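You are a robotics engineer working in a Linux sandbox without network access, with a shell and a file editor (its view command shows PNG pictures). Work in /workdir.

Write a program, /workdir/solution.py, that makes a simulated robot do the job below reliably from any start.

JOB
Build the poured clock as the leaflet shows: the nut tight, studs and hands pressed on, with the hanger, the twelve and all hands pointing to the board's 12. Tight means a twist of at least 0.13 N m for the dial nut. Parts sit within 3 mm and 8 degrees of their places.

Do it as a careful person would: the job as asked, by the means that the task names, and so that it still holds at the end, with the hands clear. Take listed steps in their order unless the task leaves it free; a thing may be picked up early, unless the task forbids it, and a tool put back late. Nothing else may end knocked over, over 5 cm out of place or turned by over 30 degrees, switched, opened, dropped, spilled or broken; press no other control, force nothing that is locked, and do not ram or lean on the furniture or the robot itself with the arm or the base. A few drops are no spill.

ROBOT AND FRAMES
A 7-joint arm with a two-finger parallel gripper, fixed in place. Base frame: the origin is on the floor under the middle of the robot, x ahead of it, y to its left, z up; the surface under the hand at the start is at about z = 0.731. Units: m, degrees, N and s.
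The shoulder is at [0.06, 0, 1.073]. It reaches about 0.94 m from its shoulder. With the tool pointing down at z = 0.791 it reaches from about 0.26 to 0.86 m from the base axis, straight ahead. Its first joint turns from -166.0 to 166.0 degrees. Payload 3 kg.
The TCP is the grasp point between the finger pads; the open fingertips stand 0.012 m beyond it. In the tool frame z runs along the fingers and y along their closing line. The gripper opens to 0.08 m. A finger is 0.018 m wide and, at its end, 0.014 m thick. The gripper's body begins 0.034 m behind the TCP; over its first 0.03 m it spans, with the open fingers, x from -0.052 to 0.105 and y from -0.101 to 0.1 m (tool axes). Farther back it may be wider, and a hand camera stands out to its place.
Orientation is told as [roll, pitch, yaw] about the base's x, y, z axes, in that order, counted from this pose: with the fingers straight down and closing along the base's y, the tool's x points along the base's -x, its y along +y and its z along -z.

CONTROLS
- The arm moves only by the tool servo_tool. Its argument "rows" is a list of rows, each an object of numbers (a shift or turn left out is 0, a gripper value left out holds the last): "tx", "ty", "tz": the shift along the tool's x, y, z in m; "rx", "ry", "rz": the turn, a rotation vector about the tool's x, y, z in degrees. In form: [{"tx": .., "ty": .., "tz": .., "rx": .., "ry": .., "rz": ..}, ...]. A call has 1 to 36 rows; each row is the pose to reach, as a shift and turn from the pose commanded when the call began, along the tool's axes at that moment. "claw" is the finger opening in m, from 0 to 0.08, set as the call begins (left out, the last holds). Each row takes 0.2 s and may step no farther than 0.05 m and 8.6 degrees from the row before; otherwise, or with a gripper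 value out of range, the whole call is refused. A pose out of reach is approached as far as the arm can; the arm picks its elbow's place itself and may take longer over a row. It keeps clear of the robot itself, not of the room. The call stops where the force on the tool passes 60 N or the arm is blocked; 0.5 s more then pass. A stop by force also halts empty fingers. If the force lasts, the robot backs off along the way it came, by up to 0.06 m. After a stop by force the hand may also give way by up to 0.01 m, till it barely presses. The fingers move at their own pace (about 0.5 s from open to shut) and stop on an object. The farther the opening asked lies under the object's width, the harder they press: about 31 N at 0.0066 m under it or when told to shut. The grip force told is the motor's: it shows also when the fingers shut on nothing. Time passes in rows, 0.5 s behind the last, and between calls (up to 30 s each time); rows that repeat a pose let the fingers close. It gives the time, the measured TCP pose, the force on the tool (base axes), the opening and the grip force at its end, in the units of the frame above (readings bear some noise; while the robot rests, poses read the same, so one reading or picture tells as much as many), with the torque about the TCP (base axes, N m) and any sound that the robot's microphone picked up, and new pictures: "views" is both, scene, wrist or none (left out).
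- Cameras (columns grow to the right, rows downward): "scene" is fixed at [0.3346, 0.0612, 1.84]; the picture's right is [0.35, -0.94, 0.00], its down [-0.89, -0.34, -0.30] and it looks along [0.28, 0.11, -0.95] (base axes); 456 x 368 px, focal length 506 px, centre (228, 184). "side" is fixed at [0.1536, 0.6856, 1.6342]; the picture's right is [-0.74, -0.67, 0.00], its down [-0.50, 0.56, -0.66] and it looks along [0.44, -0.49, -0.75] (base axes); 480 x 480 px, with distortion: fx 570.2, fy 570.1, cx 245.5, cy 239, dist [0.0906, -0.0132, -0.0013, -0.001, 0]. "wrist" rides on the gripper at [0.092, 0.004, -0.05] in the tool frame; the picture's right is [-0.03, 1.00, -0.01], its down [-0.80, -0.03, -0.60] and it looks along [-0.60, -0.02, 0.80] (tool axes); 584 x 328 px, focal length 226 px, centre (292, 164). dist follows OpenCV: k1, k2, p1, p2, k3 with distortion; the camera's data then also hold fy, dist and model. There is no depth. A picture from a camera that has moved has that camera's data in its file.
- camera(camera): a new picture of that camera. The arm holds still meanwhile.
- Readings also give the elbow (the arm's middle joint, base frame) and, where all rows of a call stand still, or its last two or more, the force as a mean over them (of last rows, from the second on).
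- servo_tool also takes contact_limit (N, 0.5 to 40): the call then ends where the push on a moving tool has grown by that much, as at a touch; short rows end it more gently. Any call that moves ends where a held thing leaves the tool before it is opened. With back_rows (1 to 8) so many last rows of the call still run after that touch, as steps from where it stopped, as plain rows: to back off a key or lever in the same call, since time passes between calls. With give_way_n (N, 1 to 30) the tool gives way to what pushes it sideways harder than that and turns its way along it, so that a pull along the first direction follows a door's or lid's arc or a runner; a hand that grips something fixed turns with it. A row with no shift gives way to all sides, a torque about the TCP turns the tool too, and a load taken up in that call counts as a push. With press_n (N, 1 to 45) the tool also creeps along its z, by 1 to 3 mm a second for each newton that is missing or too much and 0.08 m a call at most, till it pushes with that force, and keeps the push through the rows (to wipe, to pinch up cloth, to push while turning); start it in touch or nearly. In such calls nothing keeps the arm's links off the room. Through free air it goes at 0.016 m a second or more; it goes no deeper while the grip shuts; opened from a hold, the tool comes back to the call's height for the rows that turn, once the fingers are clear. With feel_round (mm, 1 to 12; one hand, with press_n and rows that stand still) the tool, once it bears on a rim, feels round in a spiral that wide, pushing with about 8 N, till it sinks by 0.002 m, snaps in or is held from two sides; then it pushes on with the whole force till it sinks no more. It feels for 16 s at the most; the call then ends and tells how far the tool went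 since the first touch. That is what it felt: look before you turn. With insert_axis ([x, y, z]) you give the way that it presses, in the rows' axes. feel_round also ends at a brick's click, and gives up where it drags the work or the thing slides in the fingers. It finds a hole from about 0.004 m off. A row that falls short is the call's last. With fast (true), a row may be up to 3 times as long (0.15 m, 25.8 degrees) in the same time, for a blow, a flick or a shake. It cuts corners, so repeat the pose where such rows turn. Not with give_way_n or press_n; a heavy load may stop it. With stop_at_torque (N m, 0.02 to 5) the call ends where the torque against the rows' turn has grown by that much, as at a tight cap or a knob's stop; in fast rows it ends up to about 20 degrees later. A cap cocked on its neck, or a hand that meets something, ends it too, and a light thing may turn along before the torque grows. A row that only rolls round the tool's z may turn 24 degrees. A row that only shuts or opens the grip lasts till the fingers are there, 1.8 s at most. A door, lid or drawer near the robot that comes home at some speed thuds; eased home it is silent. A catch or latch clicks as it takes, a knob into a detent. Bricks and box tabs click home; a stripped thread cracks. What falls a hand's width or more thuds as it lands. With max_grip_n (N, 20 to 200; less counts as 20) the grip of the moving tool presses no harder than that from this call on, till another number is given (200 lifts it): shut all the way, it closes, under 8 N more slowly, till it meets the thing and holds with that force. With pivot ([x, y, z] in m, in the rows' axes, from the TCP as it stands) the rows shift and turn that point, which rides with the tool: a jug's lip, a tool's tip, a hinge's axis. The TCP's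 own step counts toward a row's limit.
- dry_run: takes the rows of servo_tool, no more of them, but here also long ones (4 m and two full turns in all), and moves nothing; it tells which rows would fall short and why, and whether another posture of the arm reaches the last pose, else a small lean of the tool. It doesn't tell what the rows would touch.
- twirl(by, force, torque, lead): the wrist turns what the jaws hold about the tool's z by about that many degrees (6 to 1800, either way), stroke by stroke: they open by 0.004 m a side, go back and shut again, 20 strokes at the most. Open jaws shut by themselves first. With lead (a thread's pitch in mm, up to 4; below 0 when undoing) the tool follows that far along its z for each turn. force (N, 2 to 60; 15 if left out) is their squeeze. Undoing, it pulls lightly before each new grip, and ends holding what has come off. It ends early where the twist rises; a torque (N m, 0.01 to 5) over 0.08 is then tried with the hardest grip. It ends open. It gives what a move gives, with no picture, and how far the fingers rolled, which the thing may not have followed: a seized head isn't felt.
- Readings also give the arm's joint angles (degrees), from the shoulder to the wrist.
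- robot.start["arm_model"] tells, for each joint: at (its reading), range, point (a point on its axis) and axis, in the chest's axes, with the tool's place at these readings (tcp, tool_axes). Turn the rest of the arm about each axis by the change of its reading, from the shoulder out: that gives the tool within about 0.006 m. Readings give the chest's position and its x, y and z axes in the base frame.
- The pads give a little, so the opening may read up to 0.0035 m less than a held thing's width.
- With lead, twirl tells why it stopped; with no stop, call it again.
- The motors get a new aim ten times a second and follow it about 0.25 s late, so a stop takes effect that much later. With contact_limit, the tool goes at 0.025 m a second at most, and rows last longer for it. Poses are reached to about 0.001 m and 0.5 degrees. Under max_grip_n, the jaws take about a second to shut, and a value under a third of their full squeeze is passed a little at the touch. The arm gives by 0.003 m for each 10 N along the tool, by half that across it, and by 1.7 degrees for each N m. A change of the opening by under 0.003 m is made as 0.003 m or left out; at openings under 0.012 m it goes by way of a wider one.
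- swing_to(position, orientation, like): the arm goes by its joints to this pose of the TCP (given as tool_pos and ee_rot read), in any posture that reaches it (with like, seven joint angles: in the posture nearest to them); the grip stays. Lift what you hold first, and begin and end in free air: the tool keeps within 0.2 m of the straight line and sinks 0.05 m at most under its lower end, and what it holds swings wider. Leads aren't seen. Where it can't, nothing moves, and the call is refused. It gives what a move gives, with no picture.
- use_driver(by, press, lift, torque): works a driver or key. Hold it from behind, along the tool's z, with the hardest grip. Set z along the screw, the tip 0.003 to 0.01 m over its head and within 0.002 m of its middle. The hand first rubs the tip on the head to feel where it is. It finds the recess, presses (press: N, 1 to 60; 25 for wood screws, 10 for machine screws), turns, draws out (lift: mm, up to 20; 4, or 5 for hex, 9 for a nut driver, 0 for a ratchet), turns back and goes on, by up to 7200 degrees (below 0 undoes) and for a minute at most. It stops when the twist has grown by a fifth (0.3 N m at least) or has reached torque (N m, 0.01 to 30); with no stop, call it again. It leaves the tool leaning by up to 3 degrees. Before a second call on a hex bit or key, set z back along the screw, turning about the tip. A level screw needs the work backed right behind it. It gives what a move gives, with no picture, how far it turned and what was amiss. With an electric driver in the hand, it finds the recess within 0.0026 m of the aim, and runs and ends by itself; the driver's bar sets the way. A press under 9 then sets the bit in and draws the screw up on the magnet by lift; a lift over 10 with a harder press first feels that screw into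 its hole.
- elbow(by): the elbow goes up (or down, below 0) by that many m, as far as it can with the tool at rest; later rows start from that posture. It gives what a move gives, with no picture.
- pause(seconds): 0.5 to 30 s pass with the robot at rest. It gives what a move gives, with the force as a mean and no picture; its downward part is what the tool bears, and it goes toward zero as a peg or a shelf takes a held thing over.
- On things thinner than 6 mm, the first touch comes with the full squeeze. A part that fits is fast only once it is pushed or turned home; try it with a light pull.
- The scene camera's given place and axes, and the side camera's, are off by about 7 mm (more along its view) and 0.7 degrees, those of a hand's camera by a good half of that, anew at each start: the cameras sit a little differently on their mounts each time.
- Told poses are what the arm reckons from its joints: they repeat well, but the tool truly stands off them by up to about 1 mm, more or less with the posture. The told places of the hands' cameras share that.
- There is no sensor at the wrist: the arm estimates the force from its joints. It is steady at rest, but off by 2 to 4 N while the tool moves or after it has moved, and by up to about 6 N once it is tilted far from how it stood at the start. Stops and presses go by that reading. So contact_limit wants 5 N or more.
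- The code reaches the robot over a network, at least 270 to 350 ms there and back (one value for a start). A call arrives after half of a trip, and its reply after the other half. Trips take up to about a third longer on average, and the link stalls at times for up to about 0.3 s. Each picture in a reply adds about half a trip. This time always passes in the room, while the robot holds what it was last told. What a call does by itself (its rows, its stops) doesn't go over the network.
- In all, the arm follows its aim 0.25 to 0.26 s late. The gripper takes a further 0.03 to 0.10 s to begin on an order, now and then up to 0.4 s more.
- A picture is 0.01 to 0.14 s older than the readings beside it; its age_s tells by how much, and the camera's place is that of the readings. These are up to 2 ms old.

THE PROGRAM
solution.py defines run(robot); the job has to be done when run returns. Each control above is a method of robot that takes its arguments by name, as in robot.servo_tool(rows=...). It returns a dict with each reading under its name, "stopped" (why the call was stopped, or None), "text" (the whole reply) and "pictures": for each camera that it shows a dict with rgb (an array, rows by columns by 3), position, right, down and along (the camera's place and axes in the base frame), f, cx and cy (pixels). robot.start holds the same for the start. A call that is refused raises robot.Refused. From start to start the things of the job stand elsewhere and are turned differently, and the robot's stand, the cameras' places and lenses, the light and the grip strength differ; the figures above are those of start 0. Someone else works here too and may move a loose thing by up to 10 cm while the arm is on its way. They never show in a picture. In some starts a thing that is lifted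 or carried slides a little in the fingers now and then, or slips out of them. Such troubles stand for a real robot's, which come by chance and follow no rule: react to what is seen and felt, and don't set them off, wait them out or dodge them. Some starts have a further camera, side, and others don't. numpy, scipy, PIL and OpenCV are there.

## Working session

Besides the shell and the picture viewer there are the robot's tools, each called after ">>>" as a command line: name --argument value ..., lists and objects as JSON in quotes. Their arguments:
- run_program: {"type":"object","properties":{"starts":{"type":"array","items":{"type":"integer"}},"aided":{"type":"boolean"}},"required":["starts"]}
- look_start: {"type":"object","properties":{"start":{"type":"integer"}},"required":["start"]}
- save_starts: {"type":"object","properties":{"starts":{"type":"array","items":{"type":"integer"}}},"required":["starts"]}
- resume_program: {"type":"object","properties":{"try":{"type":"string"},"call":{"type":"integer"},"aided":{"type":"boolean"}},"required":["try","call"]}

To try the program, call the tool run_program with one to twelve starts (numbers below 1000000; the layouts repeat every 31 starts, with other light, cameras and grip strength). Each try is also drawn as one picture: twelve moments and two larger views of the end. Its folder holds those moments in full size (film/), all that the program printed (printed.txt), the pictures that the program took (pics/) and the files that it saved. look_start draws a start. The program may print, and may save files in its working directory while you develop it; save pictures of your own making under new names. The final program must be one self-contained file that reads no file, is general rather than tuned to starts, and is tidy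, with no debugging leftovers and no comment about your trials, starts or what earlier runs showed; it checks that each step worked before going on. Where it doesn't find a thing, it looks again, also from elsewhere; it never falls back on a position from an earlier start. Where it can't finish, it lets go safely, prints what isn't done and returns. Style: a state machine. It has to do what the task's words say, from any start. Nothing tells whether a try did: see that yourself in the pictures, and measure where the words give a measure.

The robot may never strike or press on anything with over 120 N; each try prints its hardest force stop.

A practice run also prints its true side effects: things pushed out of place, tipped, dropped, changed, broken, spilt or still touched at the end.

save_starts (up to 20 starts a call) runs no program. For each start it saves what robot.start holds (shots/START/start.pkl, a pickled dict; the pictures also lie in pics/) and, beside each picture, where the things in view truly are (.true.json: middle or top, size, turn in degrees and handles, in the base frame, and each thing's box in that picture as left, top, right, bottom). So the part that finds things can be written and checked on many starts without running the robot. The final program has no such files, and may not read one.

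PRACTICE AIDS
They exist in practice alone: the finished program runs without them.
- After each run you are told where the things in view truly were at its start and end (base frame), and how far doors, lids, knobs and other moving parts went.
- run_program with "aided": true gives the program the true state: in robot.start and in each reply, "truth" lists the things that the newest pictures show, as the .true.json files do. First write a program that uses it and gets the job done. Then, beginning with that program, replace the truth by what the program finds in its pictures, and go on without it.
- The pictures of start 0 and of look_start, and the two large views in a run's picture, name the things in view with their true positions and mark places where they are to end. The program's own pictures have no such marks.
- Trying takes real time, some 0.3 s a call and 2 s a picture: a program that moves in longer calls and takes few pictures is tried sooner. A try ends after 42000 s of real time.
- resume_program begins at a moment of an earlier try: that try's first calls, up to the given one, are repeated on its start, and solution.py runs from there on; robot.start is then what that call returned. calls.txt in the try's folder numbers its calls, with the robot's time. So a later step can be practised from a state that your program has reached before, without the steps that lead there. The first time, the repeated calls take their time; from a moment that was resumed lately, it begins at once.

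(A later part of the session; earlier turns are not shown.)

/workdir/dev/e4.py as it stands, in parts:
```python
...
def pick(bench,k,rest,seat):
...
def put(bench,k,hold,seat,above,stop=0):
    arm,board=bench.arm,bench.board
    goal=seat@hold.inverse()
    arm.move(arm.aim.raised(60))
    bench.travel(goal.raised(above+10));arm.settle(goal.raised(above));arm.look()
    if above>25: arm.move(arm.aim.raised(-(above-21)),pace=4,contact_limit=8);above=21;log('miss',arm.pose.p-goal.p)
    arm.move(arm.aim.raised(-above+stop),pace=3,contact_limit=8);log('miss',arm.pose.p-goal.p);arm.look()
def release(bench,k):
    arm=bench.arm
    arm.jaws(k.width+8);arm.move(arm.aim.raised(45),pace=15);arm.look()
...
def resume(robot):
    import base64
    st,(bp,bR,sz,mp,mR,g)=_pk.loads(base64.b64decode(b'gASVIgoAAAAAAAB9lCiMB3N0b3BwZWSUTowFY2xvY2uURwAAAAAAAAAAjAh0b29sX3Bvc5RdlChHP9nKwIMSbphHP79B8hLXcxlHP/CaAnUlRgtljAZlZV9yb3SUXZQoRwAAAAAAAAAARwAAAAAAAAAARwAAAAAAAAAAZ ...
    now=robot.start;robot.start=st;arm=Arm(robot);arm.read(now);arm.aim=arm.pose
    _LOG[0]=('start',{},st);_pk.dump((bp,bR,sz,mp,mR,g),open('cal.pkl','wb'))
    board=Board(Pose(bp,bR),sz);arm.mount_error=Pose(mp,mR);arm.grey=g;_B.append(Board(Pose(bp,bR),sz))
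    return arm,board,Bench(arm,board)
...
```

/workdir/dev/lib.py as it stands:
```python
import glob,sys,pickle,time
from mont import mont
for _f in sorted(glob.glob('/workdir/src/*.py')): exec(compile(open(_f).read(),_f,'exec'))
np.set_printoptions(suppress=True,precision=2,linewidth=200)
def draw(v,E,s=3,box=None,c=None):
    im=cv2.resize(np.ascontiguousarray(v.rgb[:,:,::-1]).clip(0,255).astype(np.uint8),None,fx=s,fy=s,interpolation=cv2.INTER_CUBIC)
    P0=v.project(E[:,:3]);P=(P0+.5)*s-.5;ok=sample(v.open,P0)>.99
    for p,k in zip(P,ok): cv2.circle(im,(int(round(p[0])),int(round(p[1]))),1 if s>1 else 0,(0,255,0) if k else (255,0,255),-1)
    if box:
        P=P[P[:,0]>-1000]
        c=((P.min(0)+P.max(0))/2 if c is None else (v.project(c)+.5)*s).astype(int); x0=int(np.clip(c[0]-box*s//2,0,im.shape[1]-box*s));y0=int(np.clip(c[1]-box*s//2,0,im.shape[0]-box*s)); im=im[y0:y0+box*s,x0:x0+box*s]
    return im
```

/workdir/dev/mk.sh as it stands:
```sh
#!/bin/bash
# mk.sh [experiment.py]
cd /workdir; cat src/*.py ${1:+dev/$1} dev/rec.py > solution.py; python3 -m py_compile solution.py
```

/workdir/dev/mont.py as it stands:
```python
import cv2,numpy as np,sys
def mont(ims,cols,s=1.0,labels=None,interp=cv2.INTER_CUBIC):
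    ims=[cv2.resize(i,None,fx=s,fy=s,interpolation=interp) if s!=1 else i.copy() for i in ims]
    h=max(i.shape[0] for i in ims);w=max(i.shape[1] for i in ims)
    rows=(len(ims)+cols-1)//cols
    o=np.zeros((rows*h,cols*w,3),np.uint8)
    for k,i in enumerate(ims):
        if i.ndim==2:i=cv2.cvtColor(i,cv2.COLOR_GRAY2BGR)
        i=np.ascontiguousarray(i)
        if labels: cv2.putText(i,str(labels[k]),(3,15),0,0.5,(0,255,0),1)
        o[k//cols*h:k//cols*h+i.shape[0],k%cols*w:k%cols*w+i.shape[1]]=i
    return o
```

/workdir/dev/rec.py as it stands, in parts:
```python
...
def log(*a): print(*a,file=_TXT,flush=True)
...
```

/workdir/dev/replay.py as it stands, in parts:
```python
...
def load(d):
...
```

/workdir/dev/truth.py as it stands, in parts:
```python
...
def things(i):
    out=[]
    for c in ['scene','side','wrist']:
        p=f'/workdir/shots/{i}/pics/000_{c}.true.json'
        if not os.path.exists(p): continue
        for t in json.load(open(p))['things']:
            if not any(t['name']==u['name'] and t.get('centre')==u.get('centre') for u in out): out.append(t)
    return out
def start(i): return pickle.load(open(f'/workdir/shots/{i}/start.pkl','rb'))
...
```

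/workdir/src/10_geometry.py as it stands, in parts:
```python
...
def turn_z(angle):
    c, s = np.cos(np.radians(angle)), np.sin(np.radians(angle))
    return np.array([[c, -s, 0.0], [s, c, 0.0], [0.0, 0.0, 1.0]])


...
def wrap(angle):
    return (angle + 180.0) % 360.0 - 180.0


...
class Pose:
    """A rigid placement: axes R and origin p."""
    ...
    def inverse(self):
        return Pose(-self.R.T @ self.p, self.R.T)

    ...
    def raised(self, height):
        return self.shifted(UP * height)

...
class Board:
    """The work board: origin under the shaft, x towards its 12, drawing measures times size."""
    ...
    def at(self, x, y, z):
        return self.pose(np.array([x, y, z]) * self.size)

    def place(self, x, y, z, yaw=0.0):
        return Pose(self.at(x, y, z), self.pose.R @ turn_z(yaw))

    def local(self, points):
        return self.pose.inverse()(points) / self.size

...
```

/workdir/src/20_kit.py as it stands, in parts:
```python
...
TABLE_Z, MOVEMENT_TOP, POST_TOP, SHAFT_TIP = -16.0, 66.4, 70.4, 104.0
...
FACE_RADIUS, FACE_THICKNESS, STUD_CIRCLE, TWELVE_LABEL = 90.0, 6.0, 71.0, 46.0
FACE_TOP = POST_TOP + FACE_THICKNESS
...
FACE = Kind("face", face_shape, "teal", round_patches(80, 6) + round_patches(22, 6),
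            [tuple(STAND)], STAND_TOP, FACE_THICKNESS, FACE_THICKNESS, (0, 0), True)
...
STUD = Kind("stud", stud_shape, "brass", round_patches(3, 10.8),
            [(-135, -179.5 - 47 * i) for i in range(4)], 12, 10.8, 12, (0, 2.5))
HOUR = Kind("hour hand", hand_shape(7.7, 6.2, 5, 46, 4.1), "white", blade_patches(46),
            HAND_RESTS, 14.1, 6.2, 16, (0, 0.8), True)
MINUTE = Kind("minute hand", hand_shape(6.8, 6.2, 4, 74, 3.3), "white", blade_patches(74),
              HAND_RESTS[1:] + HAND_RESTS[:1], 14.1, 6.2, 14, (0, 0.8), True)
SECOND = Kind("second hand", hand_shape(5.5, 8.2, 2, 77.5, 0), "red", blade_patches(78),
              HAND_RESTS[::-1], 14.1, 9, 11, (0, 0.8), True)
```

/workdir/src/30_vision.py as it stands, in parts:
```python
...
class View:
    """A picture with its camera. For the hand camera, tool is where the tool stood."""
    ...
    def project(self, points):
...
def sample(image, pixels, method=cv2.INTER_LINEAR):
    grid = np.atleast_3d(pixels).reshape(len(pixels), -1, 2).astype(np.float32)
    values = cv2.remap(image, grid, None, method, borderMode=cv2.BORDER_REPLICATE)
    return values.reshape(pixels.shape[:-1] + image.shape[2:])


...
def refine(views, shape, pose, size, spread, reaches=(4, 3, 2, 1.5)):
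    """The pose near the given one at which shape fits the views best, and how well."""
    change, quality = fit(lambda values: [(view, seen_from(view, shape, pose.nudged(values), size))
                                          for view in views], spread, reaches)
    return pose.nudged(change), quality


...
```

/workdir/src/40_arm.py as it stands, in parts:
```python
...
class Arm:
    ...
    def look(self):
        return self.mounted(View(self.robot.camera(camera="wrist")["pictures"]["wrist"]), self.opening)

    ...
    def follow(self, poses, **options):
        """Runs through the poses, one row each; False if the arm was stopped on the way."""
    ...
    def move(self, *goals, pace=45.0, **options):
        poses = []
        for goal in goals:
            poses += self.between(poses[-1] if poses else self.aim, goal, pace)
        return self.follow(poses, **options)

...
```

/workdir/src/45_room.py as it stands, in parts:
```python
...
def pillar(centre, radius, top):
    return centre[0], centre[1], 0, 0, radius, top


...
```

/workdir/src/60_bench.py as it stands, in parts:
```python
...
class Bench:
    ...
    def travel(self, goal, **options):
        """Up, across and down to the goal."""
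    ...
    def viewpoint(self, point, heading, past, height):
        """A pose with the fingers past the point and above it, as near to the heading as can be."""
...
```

```bash
cd /workdir && python3 - <<'E'
import pickle
for r in ('018_start3','019_start3','020_start3'):
    L=pickle.load(open(f'runs/{r}/log.pkl','rb'));print(r)
    for i,(n,k,o) in enumerate(L):
        if k.get('claw',0)>0.02 and i>1: print('  open: before',L[i-1][2]['moment'],'after',o['moment'], '| next shut', *( [L[i+2][2]['moment'],L[i+3][2]['moment'],L[i+4][2]['moment'],[len(L[i+j][1]['rows']) for j in (1,2,3,4)]] if i+4<len(L) else []))
E
```

```text
018_start3
  open: before [0.29, -0.11, 0.05] after [0.33, -0.05, 0.1] | next shut [0.35, 0.14, -0.01] [0.18, 0.1, 0.09] [0.14, 0.09, 0.09] [21, 21, 1, 1]
  open: before [0.11, 0.05, 0.07] after [0.17, 0.1, 0.09] | next shut [0.1, 0.14, 0.09] [0.06, 0.13, 0.03] [0.0, 0.07, 0.05] [21, 21, 1, 1]
  open: before [0.13, 0.19, 0.0] after [0.09, 0.21, 0.0] | next shut [0.14, 0.11, 0.03] [0.01, 0.05, 0.03] [0.01, 0.05, 0.02] [21, 21, 1, 1]
  open: before [0.18, 0.21, -0.01] after [0.19, 0.21, 0.01] | next shut [0.07, 0.04, -0.03] [-0.04, 0.15, 0.2] [0.01, 0.11, 0.2] [21, 21, 1, 1]
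  open: before [0.23, 0.11, 0.07] after [0.21, 0.1, 0.06] | next shut [0.07, 0.06, 0.16] [0.17, 0.0, -0.03] [0.09, 0.0, -0.06] [21, 21, 1, 1]
  open: before [0.28, -0.04, 0.16] after [0.3, 0.06, 0.12] | next shut [0.12, 0.07, 0.03] [0.13, 0.07, 0.03] [0.22, 0.03, 0.04] [21, 21, 1, 1]
  open: before [0.19, 0.08, 0.17] after [0.16, 0.09, 0.07] | next shut
019_start3
  open: before [0.05, 0.01, 0.06] after [0.05, -0.02, 0.02] | next shut [0.23, 0.21, -0.01] [0.19, 0.16, 0.06] [0.15, 0.15, 0.05] [21, 21, 1, 1]
  open: before [0.01, 0.15, 0.2] after [0.05, 0.21, 0.1] | next shut
020_start3
  open: before [0.2, -0.05, -0.05] after [0.2, 0.01, -0.02] | next shut [0.15, 0.06, 0.06] [0.2, 0.09, 0.03] [0.09, 0.17, 0.0] [17, 1, 1, 20]
  open: before [0.09, 0.17, 0.0] after [0.04, 0.08, -0.04] | next shut [0.11, 0.13, -0.01] [-0.02, 0.07, 0.01] [0.3, 0.09, 0.21] [9, 1, 1, 20]
  open: before [0.3, 0.09, 0.21] after [0.31, 0.09, 0.22] | next shut [0.11, -0.08, 0.01] [0.11, -0.12, 0.01] [0.06, 0.03, -0.11] [3, 1, 1, 20]
  open: before [0.06, 0.03, -0.11] after [0.08, 0.05, -0.11] | next shut [0.12, 0.02, 0.0] [0.1, 0.03, 0.03] [0.12, 0.04, -0.05] [1, 1, 1, 20]
  open: before [0.12, 0.04, -0.05] after [0.19, 0.04, 0.04] | next shut [0.16, 0.31, 0.14] [0.2, 0.36, 0.14] [0.09, -0.01, -0.07] [9, 1, 1, 20]
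  open: before [0.09, -0.01, -0.07] after [0.15, -0.06, -0.01] | next shut [0.05, 0.27, 0.03] [0.04, 0.26, -0.01] [0.07, 0.24, 0.02] [9, 1, 1, 20]
  open: before [0.07, 0.24, 0.02] after [0.07, 0.23, 0.12] | next shut [0.11, 0.1, 0.02] [0.05, 0.17, 0.01] [0.06, 0.0, -0.02] [2, 1, 1, 20]
  open: before [0.06, 0.0, -0.02] after [0.08, 0.03, 0.02] | next shut [0.11, 0.0, 0.04] [0.18, -0.03, 0.06] [0.14, 0.16, 0.07] [3, 1, 1, 20]
  open: before [0.14, 0.16, 0.07] after [0.09, 0.15, 0.07] | next shut [0.2, 0.09, -0.01] [0.23, 0.12, -0.05] [-0.12, 0.19, 0.04] [7, 1, 1, 20]
  open: before [-0.12, 0.19, 0.04] after [-0.13, 0.19, 0.12] | next shut [0.12, 0.17, 0.15] [0.1, 0.27, 0.15] [0.18, 0.1, 0.31] [3, 1, 1, 20]
  open: before [0.18, 0.1, 0.31] after [0.23, 0.1, 0.09] | next shut [0.08, 0.07, 0.08] [0.12, 0.14, 0.05] [0.11, 0.15, 0.01] [21, 21, 1, 1]
  open: before [0.0, 0.1, 0.26] after [0.29, 0.27, 0.16] | next shut [0.04, -0.01, 0.03] [0.22, 0.06, 0.07] [0.2, 0.09, 0.05] [21, 21, 1, 1]
  open: before [0.05, 0.11, 0.21] after [0.04, 0.14, 0.04] | next shut
```

```bash
cd /workdir/dev && grep -n -B1 -A1 '^S 0.4' ../runs/020_start3/log.txt | cut -c1-100; tail -2 ../runs/020_start3/calls.txt; head -3 ../runs/020_start3/calls.txt; cat > x1.py <<'E'
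def see_dial(bench):
    arm,board=bench.arm,bench.board;s=board.size;views=[]
    for h in (0,90):
        bench.travel(bench.viewpoint(board.at(0,0,FACE_TOP),board.pose.yaw+h,20,90),claw=.08);views.append(arm.look())
    p,q=refine(views,FACE.shape,board.place(0,0,POST_TOP),s,[3,3,1,0,0,5],(6,4,3,2,1.5));log('dial',q,board.local(p.p),wrap(p.yaw-board.pose.yaw))
    return p
def probe(bench,goal,name,fmax=42):
    arm,board=bench.arm,bench.board
    for n in range(40):
        arm.follow([arm.aim.raised(-1)]*2)
        log('P',name,n,(arm.pose.p-goal.p).round(1),arm.force,round(arm.opening,1),{k:v for k,v in arm.reply.items() if 'sound' in k or 'heard' in k} or '',arm.stopped or '')
        if abs(arm.force[2])>fmax: break
    arm.follow([arm.aim.raised(8)]*2)
def run(robot):
    arm,board,bench=resume(robot);s=board.size
    bench.loose['face']=[pillar((0,0),90,76.4)]
    arm.move(arm.aim.raised(60))
    face=see_dial(bench)
    for i,hour in ((0,90),(1,180)):
        seat=face@Pose(turn_z(hour)@[STUD_CIRCLE*s,0,FACE_THICKNESS*s])
        hold,seat=pick(bench,STUD,STUD.rests[i],seat)
        put(bench,STUD,hold,seat,12,6);probe(bench,seat@hold.inverse(),'stud');release(bench,STUD)
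    for k,z in ((HOUR,85.5),(MINUTE,92.5),(SECOND,99.5)):
        seat=board.place(0,0,z);seat.p[:2]=face.p[:2]
        hold,seat=pick(bench,k,k.rests[0],seat)
        put(bench,k,hold,seat,110-z,7);probe(bench,seat@hold.inverse(),k.name);release(bench,k)
    see_dial(bench)
E
cat e3.py state.py x1.py > e4.py; ./mk.sh e4.py
```

```text
123-      T clock movement [ 0.8 -0.  77.4] yaw 1 tilt 0 z [ 50.2 104.5]
124:S 0.4 164 0.04 [ 0.4 -0.6  2.9] [('k face', -1), ('al nut', -32)] stopped in row 3: the torque g
125-  #51 434s servo {'rows': 1, 'claw': 0.028} [-0.   0.  90.7] [ -0.2   0.1 163.9] F [0.4, 0.0, 2.
269 491.6 s servo_tool
270 492.8 s servo_tool
1 8.0 s servo_tool
2 8.3 s camera
3 11.9 s servo_tool
```

>>> resume_program --try "020_start3" --call 251 --aided true

```text
start 3: the simulator could not run this start; take another
```

```bash
cd /workdir && grep -vE '^  #|^      T' runs/021_start3/log.txt | sed "s/[()',]//g; s/  */ /g" | cut -c1-150
```

```text
dial 1.0 [ 0.46 0.33 69.97] -1.0498230942159807
found stud 1.065549373626709 0.9411764705882353 [-134.52 -179.93 11.98] 0.0
refined 0.9264705882352942 [-134.44 -179.89 11.97] 0.0
hold [-0.53 0.77 15.6 ] open 9.700000000000001 11.48642264801152
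miss [ 0.06 -0.33 5.74]
P stud 0 [ 0.2 -0.4 5.1] [ 0.8 -0.5 0.8] 9.7 
P stud 1 [-0. -0.5 3.9] [ 0.7 -1.4 0.5] 9.7 
P stud 2 [ 0.2 -0.2 3.4] [ 1.4 -0.8 1.1] 9.7 
P stud 3 [0.2 0.3 2.2] [0.4 0.7 0.8] 9.7 
P stud 4 [0.1 0.2 1.2] [ 0.5 -0.2 0.8] 9.7 
P stud 5 [0.2 0.2 1.1] [ 0. -0.8 3.1] 9.7 
P stud 6 [0.2 0.2 1. ] [-0.5 -0.8 5.5] 9.7 
P stud 7 [0.5 0.2 1. ] [-1. -0.7 7.3] 9.7 
P stud 8 [0.5 0.2 1. ] [-0.1 -0.2 8.9] 9.7 
P stud 9 [0.5 0.2 0.9] [-0.6 -0.2 10.8] 9.7 
P stud 10 [0.6 0.2 0.8] [-1.3 -0.1 12.6] 9.7 
P stud 11 [1. 0.1 0.9] [-2.2 0. 14.5] 9.7 
P stud 12 [1.1 0.2 0.8] [-3.4 -0.1 16.9] 9.7 
P stud 13 [1.2 0.2 0.8] [-3.1 0. 16.4] 9.7 
P stud 14 [1.3 0.2 0.7] [-4.1 0.1 18.3] 9.7 
P stud 15 [1.5 0.3 0.6] [-5. 0.2 20.3] 9.7 
P stud 16 [1.5 0.6 0.5] [-6. 0.1 22.2] 9.7 
P stud 17 [1.6 0.6 0.5] [-4.4 0.7 23.5] 9.7 
P stud 18 [ 1.2 1. -0.4] [-5.1 1. 24.9] 9.7 {heard: snap} 
P stud 19 [ 1.4 1. -0.4] [-6.1 2.1 26.6] 9.7 
P stud 20 [ 1.5 1.1 -0.5] [-7.1 2.2 28.6] 9.7 
P stud 21 [ 1.7 1.2 -0.5] [-6.6 0.9 30. ] 9.7 
P stud 22 [ 2.1 1.3 -0.7] [-7.4 0.9 31.9] 9.7 
P stud 23 [ 2.3 1.4 -0.8] [-8.4 0.8 33.8] 9.7 
P stud 24 [ 2.4 1.5 -0.9] [-6.8 1.5 35.2] 9.7 
P stud 25 [ 2.6 1.5 -1. ] [-7.6 1.5 37. ] 9.7 
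P stud 26 [ 2.8 1.4 -1.2] [-10. 2.9 39.3] 9.7 
P stud 27 [ 3. 1.5 -1.2] [-9.4 3. 39.1] 9.7 
P stud 28 [ 3.1 1.6 -1.3] [-6.9 2.3 40.2] 9.7 
P stud 29 [ 3.2 1.7 -1.5] [-7.6 2.4 42.1] 9.7 
found stud 1.1006128787994385 0.9705882352941176 [-134.4 -226.82 11.98] 0.0
refined 0.9411764705882353 [-134.32 -226.87 12.04] 0.0
hold [-0.42 0.34 15.23] open 9.700000000000001 11.48642264801152
miss [ 0.35 -0.26 6.21]
P stud 0 [ 0.2 -0.2 5.5] [ 1.4 -1.2 1.1] 9.7 
P stud 1 [ 0.4 -0.3 4.8] [ 0.9 -1.2 2.8] 9.7 
P stud 2 [ 0.4 -0.3 4.8] [ 0.7 -1.1 4.2] 9.7 
P stud 3 [ 0.4 -0.3 4.8] [-0.3 -1. 6.2] 9.7 
P stud 4 [ 0.5 -0.3 4.8] [-1.1 -0.9 8.3] 9.7 
P stud 5 [ 0.5 -0.3 4.8] [-2. -0.7 10.5] 9.7 
P stud 6 [ 0.5 -0.3 4.8] [-2.9 -0.6 12.6] 9.7 
P stud 7 [ 0.5 -0.4 4.8] [-1.1 0. 13.9] 9.7 
P stud 8 [ 0.6 -0.4 4.7] [-4.6 -0.4 16.9] 9.7 
P stud 9 [ 0.7 -0.5 4.7] [-2.9 0.3 18.3] 9.7 
P stud 10 [ 0.8 -0.5 4.6] [-1.9 -1.3 19.6] 9.7 
P stud 11 [ 0.9 -0.5 4.5] [-2.7 -1.2 21.7] 9.7 
P stud 12 [ 1.2 -0.5 4.7] [-3.4 -0.9 23.7] 9.7 
P stud 13 [ 1.6 -0.4 4.5] [-4.2 -0.8 25.7] 9.7 
P stud 14 [ 2. -0.5 4.1] [-1.9 -0.3 26.6] 10.1 
P stud 15 [ 2.6 -0.3 3. ] [-0.6 -0.2 25.2] 10.1 
P stud 16 [2.7 0. 1.7] [ 0.4 0.6 26.2] 10.1 
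P stud 17 [ 2.8 -0.2 0.6] [ 1. 0.6 25.1] 10.1 
P stud 18 [ 3.1 -0.3 -0.9] [ 1.3 0.7 25.1] 10.1 
P stud 19 [ 2.8 0.7 -3.2] [ 0.4 2.5 22. ] 10.1 
P stud 20 [ 2.8 0.8 -3.2] [-0.4 2.2 23.1] 10.1 
P stud 21 [ 3. 1.2 -3.2] [-1.2 2.8 25.1] 10.1 
P stud 22 [ 3. 1.2 -3.3] [ 0.2 3. 26.6] 10.1 
P stud 23 [ 3. 1.2 -3.3] [-0.8 3.3 28.8] 10.1 
P stud 24 [ 3. 1.2 -3.3] [-1.9 3.4 31. ] 10.1 
P stud 25 [ 3. 1.2 -3.3] [-2.7 3.7 33. ] 10.1 
P stud 26 [ 3. 1.2 -3.3] [-3.5 3.8 35.1] 10.1 
P stud 27 [ 3. 1.2 -3.3] [-4.6 3.9 37.4] 10.1 
P stud 28 [ 3. 1.2 -3.3] [-5.5 4.1 39.5] 10.1 
P stud 29 [ 3. 1.2 -3.3] [-6.4 4.3 41.6] 10.1 
P stud 30 [ 3. 1.1 -3.4] [-7.3 4.3 43.7] 10.1 
found hour hand 1.024301528930664 0.8765432098765432 [-96.77 286.28 14.14] -158.5950806802445
refined 0.9197530864197531 [-97. 286.28 14.24] -158.6064681740599
hold [-0.31 -0.13 13.43] open 13.700000000000001 15.315230197348694
miss [ 0.2 -0.17 7.69]
P hour hand 0 [0. 0. 6.3] [ 0.6 -0.3 1.1] 13.7 
P hour hand 1 [ 0.2 -0.1 5.2] [-0.1 -0.1 0.7] 13.7 
P hour hand 2 [ 0.2 -0.1 4.6] [-0.4 -0.3 1.1] 13.7 
P hour hand 3 [0. 0.2 3.3] [-0.4 0.7 1.4] 13.7 
P hour hand 4 [ 0. -0.3 2.7] [0.4 0. 1.8] 13.7 
P hour hand 5 [ 0.1 -0.1 1.6] [0.1 0.2 2.3] 13.7 
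P hour hand 6 [ 0.1 -0.1 1.5] [0.2 0. 4.1] 13.7 
P hour hand 7 [ 0.2 -0.2 0.5] [ 0.5 -0.4 4.3] 13.7 {heard: snap} 
P hour hand 8 [ 0.3 -0.3 0.5] [-0.4 -0.2 6. ] 13.7 
P hour hand 9 [ 0.4 -0.4 0.5] [-1.6 0. 8.3] 13.7 
P hour hand 10 [ 0.6 -0.5 0.5] [-2.3 0.4 10. ] 13.7 
P hour hand 11 [ 0.6 -0.5 0.5] [-3. -1.1 11.3] 13.7 
P hour hand 12 [ 0.7 -0.5 0.5] [-3.8 -1.4 13.2] 13.7 
P hour hand 13 [ 0.7 -0.5 0.5] [-5.3 0. 15.2] 13.7 
P hour hand 14 [ 0.6 -0.5 0.6] [-5.7 -0.7 16.8] 13.7 
P hour hand 15 [ 0.6 -0.4 0.6] [-7.1 0. 18.9] 13.7 
P hour hand 16 [ 0.6 -0.5 0.6] [-8.1 0. 20.8] 13.7 
P hour hand 17 [ 0.7 -0.6 0.3] [-8.8 0.6 22.2] 13.7 
P hour hand 18 [ 0.8 -0.3 -0.6] [-4. -1.2 20.8] 13.7 
P hour hand 19 [ 0.9 -0.3 -0.6] [-5.4 -1.2 23.3] 13.7 
P hour hand 20 [ 0.9 -0.3 -0.7] [-6.2 -1. 25. ] 13.7 
P hour hand 21 [ 0.9 -0.3 -0.7] [-7.2 -0.8 26.9] 13.7 
P hour hand 22 [ 0.9 -0.3 -0.7] [-8.1 -0.7 28.7] 13.7 
P hour hand 23 [ 1. -0.4 -0.7] [-9. -0.7 30.5] 13.7 
P hour hand 24 [ 1. -0.4 -0.7] [-10. -0.6 32.4] 13.7 
P hour hand 25 [ 1. -0.4 -0.7] [-10.8 -0.4 34.2] 13.7 
P hour hand 26 [ 1. -0.5 -0.7] [-11.9 -0.3 36.1] 13.7 
P hour hand 27 [ 1.1 -0.5 -0.7] [-12.7 -0.2 37.9] 13.7 
P hour hand 28 [ 1.2 -0.5 -0.9] [-13.5 -0.1 39.5] 13.7 
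P hour hand 29 [ 1.3 -0.5 -1.1] [-14.8 0.8 41.3] 13.7 
P hour hand 30 [ 1.3 -1. -1.2] [-15.4 1. 41.9] 13.7 
P hour hand 31 [ 1.4 -1. -1.2] [-15.3 -0.3 43.3] 13.7 
found minute hand 1.0750997066497803 0.912621359223301 [ 10.54 279.95 14.09] -0.03449132797774723
refined 0.9466019417475728 [ 10.56 279.91 14.02] -0.03264191260089433
hold [-0.87 0.57 12.74] open 11.5 13.400826422680106
miss [ 0.17 -0.46 7.28]
P minute hand 0 [ 0.1 -0.6 6.5] [-1.2 -0.6 1. ] 11.5 
P minute hand 1 [ 0.2 -0.7 5.3] [-1.2 -0.6 0.9] 11.5 
P minute hand 2 [ 0.1 -0.6 4.5] [-0.8 -0.6 2.8] 11.5 
P minute hand 3 [ 0.2 -0.5 4.2] [-0.4 -0.1 4. ] 11.5 
P minute hand 4 [ 0.2 -0.4 2.3] [ 0.3 -1. 1.1] 11.5 
P minute hand 5 [ 0.2 -0.6 1.5] [-0.1 -1.1 2.1] 11.5 
P minute hand 6 [ 0.3 -0.6 1.3] [-0.1 -1. 3.9] 11.5 
P minute hand 7 [ 0.2 -0.1 0.3] [ 3.1 -0.5 4.8] 11.5 {heard: snap} 
P minute hand 8 [ 0.2 -0.1 0.3] [ 2.4 -0.8 6.4] 11.5 
P minute hand 9 [ 0.2 -0.1 0.3] [ 1.6 -0.8 8.1] 11.5 
P minute hand 10 [ 0.2 -0.1 0.3] [ 0.4 0.3 10.4] 11.5 
P minute hand 11 [ 0.2 -0.2 0.3] [-0.3 -0.3 12.1] 11.5 
P minute hand 12 [ 0.2 -0.2 0.3] [-1.2 0. 14.2] 11.5 
P minute hand 13 [ 0.3 -0.2 0.1] [-1.9 0. 15.5] 11.5 
P minute hand 14 [ 0.3 -0.1 -0. ] [-2.8 0.2 18. ] 11.9 
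P minute hand 15 [ 0.3 -0.2 -0. ] [-3.8 0.4 19.8] 11.9 
P minute hand 16 [ 0.4 -0.2 -0. ] [-4.7 0.3 21.8] 11.9 
P minute hand 17 [ 0.5 -0.2 -0. ] [-5.4 0.4 23.8] 11.9 
P minute hand 18 [ 0.6 -0.2 -0.1] [-6.3 0.6 25.8] 11.9 
P minute hand 19 [ 0.7 -0.3 -0.1] [-7.1 0.7 27.7] 11.9 
P minute hand 20 [ 0.9 -0.1 -0. ] [-6.4 -0.6 29.1] 11.9 
P minute hand 21 [ 1. -0.1 -0. ] [-7.2 -0.7 31. ] 11.9 
P minute hand 22 [ 1.2 -0.1 -0. ] [-8.1 -0.3 32.8] 11.9 
P minute hand 23 [ 1.2 -0.1 -0. ] [-9.2 -0.2 35. ] 11.9 
P minute hand 24 [ 1.2 -0.1 -0. ] [-7.5 0.4 36.1] 11.9 
P minute hand 25 [ 1.3 -0.2 -0. ] [-8.5 0.4 38. ] 11.9 
P minute hand 26 [ 1.3 -0.2 -0.1] [-9.5 0.6 39.9] 11.9 
P minute hand 27 [ 1.4 -0.2 -0.2] [-10.3 0.7 41.6] 11.9 
P minute hand 28 [ 1.4 -0.3 -0.2] [-10.2 0.7 41.5] 11.9 
P minute hand 29 [ 1.4 -0.3 -0.3] [-11.4 0.8 43.6] 11.9 
found second hand 1.0545504093170166 0.946236559139785 [-59.19 349.77 14.09] 0.011594789127201466
refined 0.967741935483871 [-59.03 349.69 14.18] 0.009159483889902731
hold [ 0.61 0.4 12.88] open 9.4 10.529220760677227
miss [-0.48 -0.23 7.54]
P second hand 0 [-0.3 -0.2 6.6] [-0.4 -1.5 1.3] 9.4 
P second hand 1 [-0.2 -0.1 5.8] [ 0.2 -0.8 1.4] 9.4 
P second hand 2 [-0.4 -0.1 4.3] [ 1.2 -1.1 1.5] 9.4 
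P second hand 3 [-0.2 -0. 3.8] [ 2.3 -0.7 2.4] 9.4 
P second hand 4 [ 0.3 -0.1 2.1] [ 2.8 -1.2 1.8] 9.4 
P second hand 5 [ 0.6 -0. 0.8] [ 2.4 -1.4 1.2] 9.4 {heard: snap} 
P second hand 6 [ 0.6 -0. 0.5] [ 4. -0.7 1.8] 9.4 
P second hand 7 [ 0.7 -0. 0.5] [ 3.6 -0.6 2.6] 9.4 
P second hand 8 [ 0.7 -0. 0.5] [ 2.7 -0.2 4.6] 9.4 
P second hand 9 [ 0.7 -0. 0.5] [ 1.9 -0.1 6.5] 9.4 
P second hand 10 [ 0.7 -0. 0.5] [ 1. -0.1 8.4] 9.4 
P second hand 11 [ 0.7 -0.1 0.5] [ 0.2 0. 10.4] 9.4 
P second hand 12 [ 0.7 -0.1 0.4] [-0.7 0.1 12.3] 9.4 
P second hand 13 [ 0.8 -0.1 0.4] [-1.6 0.3 14.1] 9.4 
```

```bash
cd /workdir && grep -E '^      T|^found|snap' runs/021_start3/log.txt | grep -v '^  #' | sed "s/[()',]//g; s/  */ /g; s/clock //; s/ washer//" | grep -E 'face|board|stud|snap|hand' | cut -c1-90 | head -90; ls runs/021_start3
```

```text
 T poured face [ 0.8 -0. 73.2] yaw -1 tilt 0 z [70.1 76.3]
 T hour stud [-134.3 -180.2 14.7] yaw -94 tilt 0 z [ 7.4 23. ]
 T hour stud [-134.9 -226.9 14.7] yaw 130 tilt 0 z [ 7.4 23. ]
 T hour stud [-134.4 -273.8 14.7] yaw -24 tilt 0 z [ 7.4 23. ]
 T hour stud [-134. -320.8 14.7] yaw -34 tilt 0 z [ 7.4 23. ]
 T hour hand [-110.4 281.3 16.8] yaw -159 tilt 0 z [14.7 19.9]
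 T minute hand [ 38.3 280. 16.8] yaw -0 tilt 0 z [14.7 19.9]
 T second hand [-30.1 349.8 18.9] yaw -0 tilt 0 z [14.7 23. ]
 T work board [-19.5 -0.3 27.2] yaw -0 tilt 0 z [-15.6 70.1]
found stud 1.065549373626709 0.9411764705882353 [-134.52 -179.93 11.98] 0.0
 T hour stud [-134.3 -180.2 39.8] yaw -97 tilt 0 z [32.4 47.1]
 T hour stud [-134.3 -180.2 102.4] yaw -97 tilt 0 z [ 94.1 109.8]
 T hour stud [ 1.9 71.1 102.4] yaw -97 tilt 0 z [ 95.1 109.8]
 T hour stud [ 1.7 70. 96.2] yaw -97 tilt 0 z [ 88.9 104.5]
 T hour stud [ 1.7 70. 94.1] yaw -97 tilt 0 z [ 86.8 101.4]
 T hour stud [ 1.7 70. 92. ] yaw -97 tilt 0 z [83.6 99.3]
 T hour stud [ 1.7 70. 84.7] yaw -97 tilt 0 z [77.4 93. ]
 T hour stud [ 1.7 70. 82.6] yaw -97 tilt 0 z [75.3 90.9]
 T hour stud [ 1.9 71.1 81.5] yaw -97 tilt 0 z [73.2 88.9]
 T hour stud [ 2.9 70.9 80.5] yaw -97 tilt 0 z [72.1 87.8]
 T poured face [ 0.8 -0. 73.2] yaw -1 tilt 1 z [70.1 77.4]
 T poured face [ 0.8 -0. 74.2] yaw -1 tilt 1 z [69. 78.4]
 T poured face [ 0.8 -0. 74.2] yaw -2 tilt 1 z [69. 79.5]
 T hour stud [ 3.9 70.7 79.5] yaw -97 tilt 0 z [72.1 86.8]
 T hour stud [ 2.9 70.9 78.4] yaw -97 tilt 0 z [71.1 85.7]
P stud 18 [ 1.2 1. -0.4] [-5.1 1. 24.9] 9.7 {heard: snap} 
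 T poured face [ 0.8 -0. 74.2] yaw -2 tilt 2 z [69. 80.5]
 T hour stud [ 4.1 71.7 78.4] yaw -97 tilt 0 z [70.1 85.7]
 T poured face [ 0.8 -0. 75.3] yaw -2 tilt 2 z [69. 80.5]
 T poured face [ 1. 1. 75.3] yaw -2 tilt 2 z [69. 81.5]
 T poured face [ 2.1 0.8 75.3] yaw -2 tilt 3 z [68. 82.6]
 T poured face [ 2.1 0.8 76.3] yaw -3 tilt 3 z [68. 83.6]
 T hour hand [-109.4 281.1 16.8] yaw -159 tilt 0 z [14.7 19.9]
 T poured face [ 2.1 0.8 76.3] yaw -3 tilt 4 z [68. 85.7]
 T hour stud [ 5.2 71.5 77.4] yaw -98 tilt 2 z [70.1 85.7]
 T poured face [ 2.1 0.8 77.4] yaw -3 tilt 4 z [66.9 86.8]
 T poured face [ 1.9 -0.2 73.2] yaw -3 tilt 0 z [70.1 76.3]
found stud 1.1006128787994385 0.9705882352941176 [-134.4 -226.82 11.98] 0.0
 T hour stud [-134.7 -225.9 40.8] yaw 129 tilt 0 z [33.5 49.2]
 T hour stud [-133.8 -227.1 103.5] yaw 129 tilt 0 z [ 95.1 110.8]
 T hour stud [-70.1 2.1 101.4] yaw 129 tilt 0 z [ 94.1 109.8]
 T hour stud [-70.3 1. 96.2] yaw 129 tilt 0 z [ 88.9 104.5]
 T hour stud [-70.3 1. 94.1] yaw 129 tilt 0 z [ 86.8 101.4]
 T hour stud [-70.3 1. 92. ] yaw 129 tilt 0 z [83.6 99.3]
 T hour stud [-70.3 1. 85.7] yaw 129 tilt 0 z [77.4 93. ]
 T hour stud [-70.3 1. 83.6] yaw 129 tilt 0 z [76.3 92. ]
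 T hour stud [ 5.2 71.5 79.5] yaw -98 tilt 0 z [71.1 86.8]
 T poured face [ 1.9 -0.2 73.2] yaw -3 tilt 1 z [70.1 77.4]
 T poured face [ 1.9 -0.2 74.2] yaw -3 tilt 1 z [69. 78.4]
 T poured face [ 0.8 -0. 74.2] yaw -3 tilt 1 z [69. 79.5]
 T hour stud [ 5. 70.5 80.5] yaw -98 tilt 1 z [72.1 87.8]
 T hour stud [-68.2 0.6 83.6] yaw 127 tilt 11 z [74.2 93. ]
 T poured face [ 0.8 -0. 74.2] yaw -3 tilt 2 z [69. 80.5]
 T poured face [ 0.8 -0. 75.3] yaw -3 tilt 3 z [68. 82.6]
 T hour stud [ 3.9 70.7 81.5] yaw -98 tilt 3 z [73.2 89.9]
 T poured face [ 0.8 -0. 76.3] yaw -3 tilt 4 z [68. 85.7]
 T hour stud [ 2.9 70.9 82.6] yaw -98 tilt 4 z [74.2 90.9]
 T hour stud [-69. 1.9 81.5] yaw 126 tilt 21 z [71.1 90.9]
 T poured face [ 0.8 -0. 76.3] yaw -3 tilt 3 z [68. 84.7]
 T poured face [ 0.8 -0. 74.2] yaw -3 tilt 1 z [69. 78.4]
 T hour stud [-67.8 2.7 81.5] yaw 126 tilt 21 z [71.1 90.9]
 T hour stud [-68. 1.7 80.5] yaw 126 tilt 21 z [71.1 90.9]
 T poured face [ 0.8 -0. 73.2] yaw -3 tilt 0 z [70.1 76.3]
 T hour stud [ 5. 70.5 78.4] yaw -98 tilt 0 z [71.1 86.8]
 T hour stud [-69.9 3.1 80.5] yaw 120 tilt 0 z [72.1 87.8]
found hour hand 1.024301528930664 0.8765432098765432 [-96.77 286.28 14.14] -158.5950806802
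 T hour hand [-110.4 281.3 16.8] yaw -158 tilt 0 z [14.7 19.9]
 T hour hand [-110.4 281.3 42.9] yaw -158 tilt 0 z [39.8 46. ]
 T hour hand [-109.4 281.1 42.9] yaw -158 tilt 0 z [39.8 46. ]
 T hour hand [-110.6 280.3 106.6] yaw -158 tilt 0 z [103.5 108.7]
 T hour hand [ 0.9 33. 140.1] yaw -20 tilt 0 z [136.9 142.1]
 T hour hand [ 14.6 -0.6 125.4] yaw 1 tilt 0 z [122.3 128.6]
 T hour hand [ 14.8 0.5 119.2] yaw 1 tilt 0 z [116. 122.3]
 T hour hand [ 14.8 0.5 116. ] yaw 1 tilt 0 z [112.9 119.2]
 T hour hand [ 14.8 0.5 115. ] yaw 1 tilt 0 z [111.8 118.1]
 T hour hand [14.8 0.5 96.2] yaw 1 tilt 0 z [93. 99.3]
 T hour hand [14.8 0.5 95.1] yaw 1 tilt 0 z [92. 98.3]
 T hour hand [14.8 0.5 94.1] yaw 1 tilt 0 z [90.9 97.2]
 T hour hand [14.8 0.5 93. ] yaw 1 tilt 0 z [89.9 96.2]
 T hour hand [14.8 0.5 92. ] yaw 1 tilt 0 z [88.9 95.1]
 T hour hand [14.8 0.5 90.9] yaw 1 tilt 0 z [87.8 94.1]
 T hour hand [14.8 0.5 89.9] yaw 1 tilt 0 z [86.8 93. ]
 T hour hand [14.8 0.5 88.9] yaw 1 tilt 0 z [85.7 92. ]
P hour hand 7 [ 0.2 -0.2 0.5] [ 0.5 -0.4 4.3] 13.7 {heard: snap} 
 T poured face [ 0.8 -0. 73.2] yaw -2 tilt 0 z [70.1 76.3]
 T poured face [ 1.9 -0.2 73.2] yaw -2 tilt 0 z [70.1 76.3]
 T hour hand [15.8 0.3 88.9] yaw 1 tilt 0 z [85.7 92. ]
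 T hour hand [15.6 -0.8 88.9] yaw 1 tilt 0 z [85.7 92. ]
 T work board [-18.4 -0.5 27.2] yaw -0 tilt 0 z [-15.6 70.1]
 T second hand [-29. 349.6 18.9] yaw -0 tilt 0 z [14.7 23. ]
cal.pkl
log.txt
pics
printed.txt
solution.py
```

```bash
cd /workdir/dev && cat > t8.py <<'E'
from lib import *
import truth
ims=[];lab=[]
for i in list(range(46))+[54,57,62,68,93]:
    T=truth.things(i);st=truth.start(i)
    try: o,yaw,s=truth.board(T)
    except Exception as e: continue
    b=Board(Pose(o,turn_z(yaw+90)),s)
    t,y=np.meshgrid(np.linspace(310,0,155),np.linspace(235,-235,235),indexing='ij')
    P=b.pose(np.stack([160+t*.5,y,-16+t*.866],-1)*s)
    best=None
    for c in ('scene','side'):
        if c in st['pictures']:
            v=View(st['pictures'][c]);px=v.project(P);vis=sample(v.open,px).mean()
            area=cv2.contourArea(px[[0,0,-1,-1],[0,-1,-1,0]].astype(np.float32))
            im=sample(np.asarray(st['pictures'][c]['rgb']),px)
            if best is None or vis**3*area>best[0]: best=(vis**3*area,im)
    ims.append((best[0],best[1][:,:,::-1],str(i)))
ims.sort(key=lambda x:-x[0]);ims=ims[:30]
cv2.imwrite('/workdir/v/a.png',mont([x[1] for x in ims],6,1,[x[2] for x in ims]))
E
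OMP_NUM_THREADS=1 python3 t8.py
```

```text
(no output)
```

View /workdir/v/a.png

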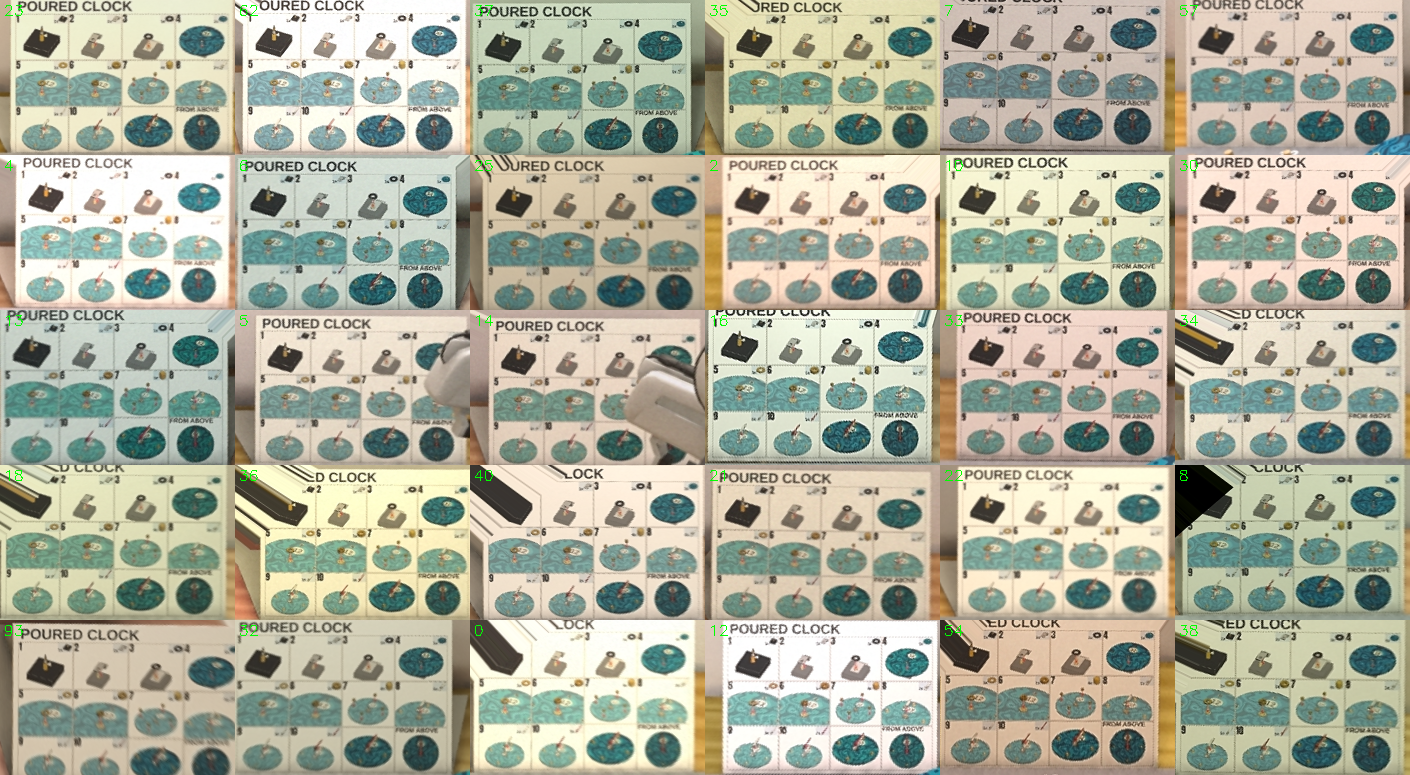

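```bash
cd /workdir/dev && ls ../runs/021_start3/pics | grep png | tr '\n' ' '; python3 - <<'E'
import glob,cv2
from mont import mont
F=sorted(glob.glob('/workdir/runs/021_start3/pics/*wrist.png'))
idx=[0,1,6,7,8,13,14,15,20,21,22,27,29,34,35]
ims=[cv2.imread(F[i])[110:328,200:420] for i in idx if i<len(F)]
cv2.imwrite('/workdir/v/a.png',mont(ims,5,1.4,[F[i][-14:-10] for i in idx if i<len(F)]))
E
```

```text
302_wrist.png 304_wrist.png 306_wrist.png 308_wrist.png 315_wrist.png 317_wrist.png 324_wrist.png 326_wrist.png 362_wrist.png 364_wrist.png 366_wrist.png 373_wrist.png 375_wrist.png 381_wrist.png 383_wrist.png 420_wrist.png 422_wrist.png 424_wrist.png 431_wrist.png 433_wrist.png 441_wrist.png 443_wrist.png 480_wrist.png 484_wrist.png 486_wrist.png 493_wrist.png 495_wrist.png 501_wrist.png 503_wrist.png 538_wrist.png 540_wrist.png 542_wrist.png 550_wrist.png 552_wrist.png 558_wrist.png 560_wrist.png 
```

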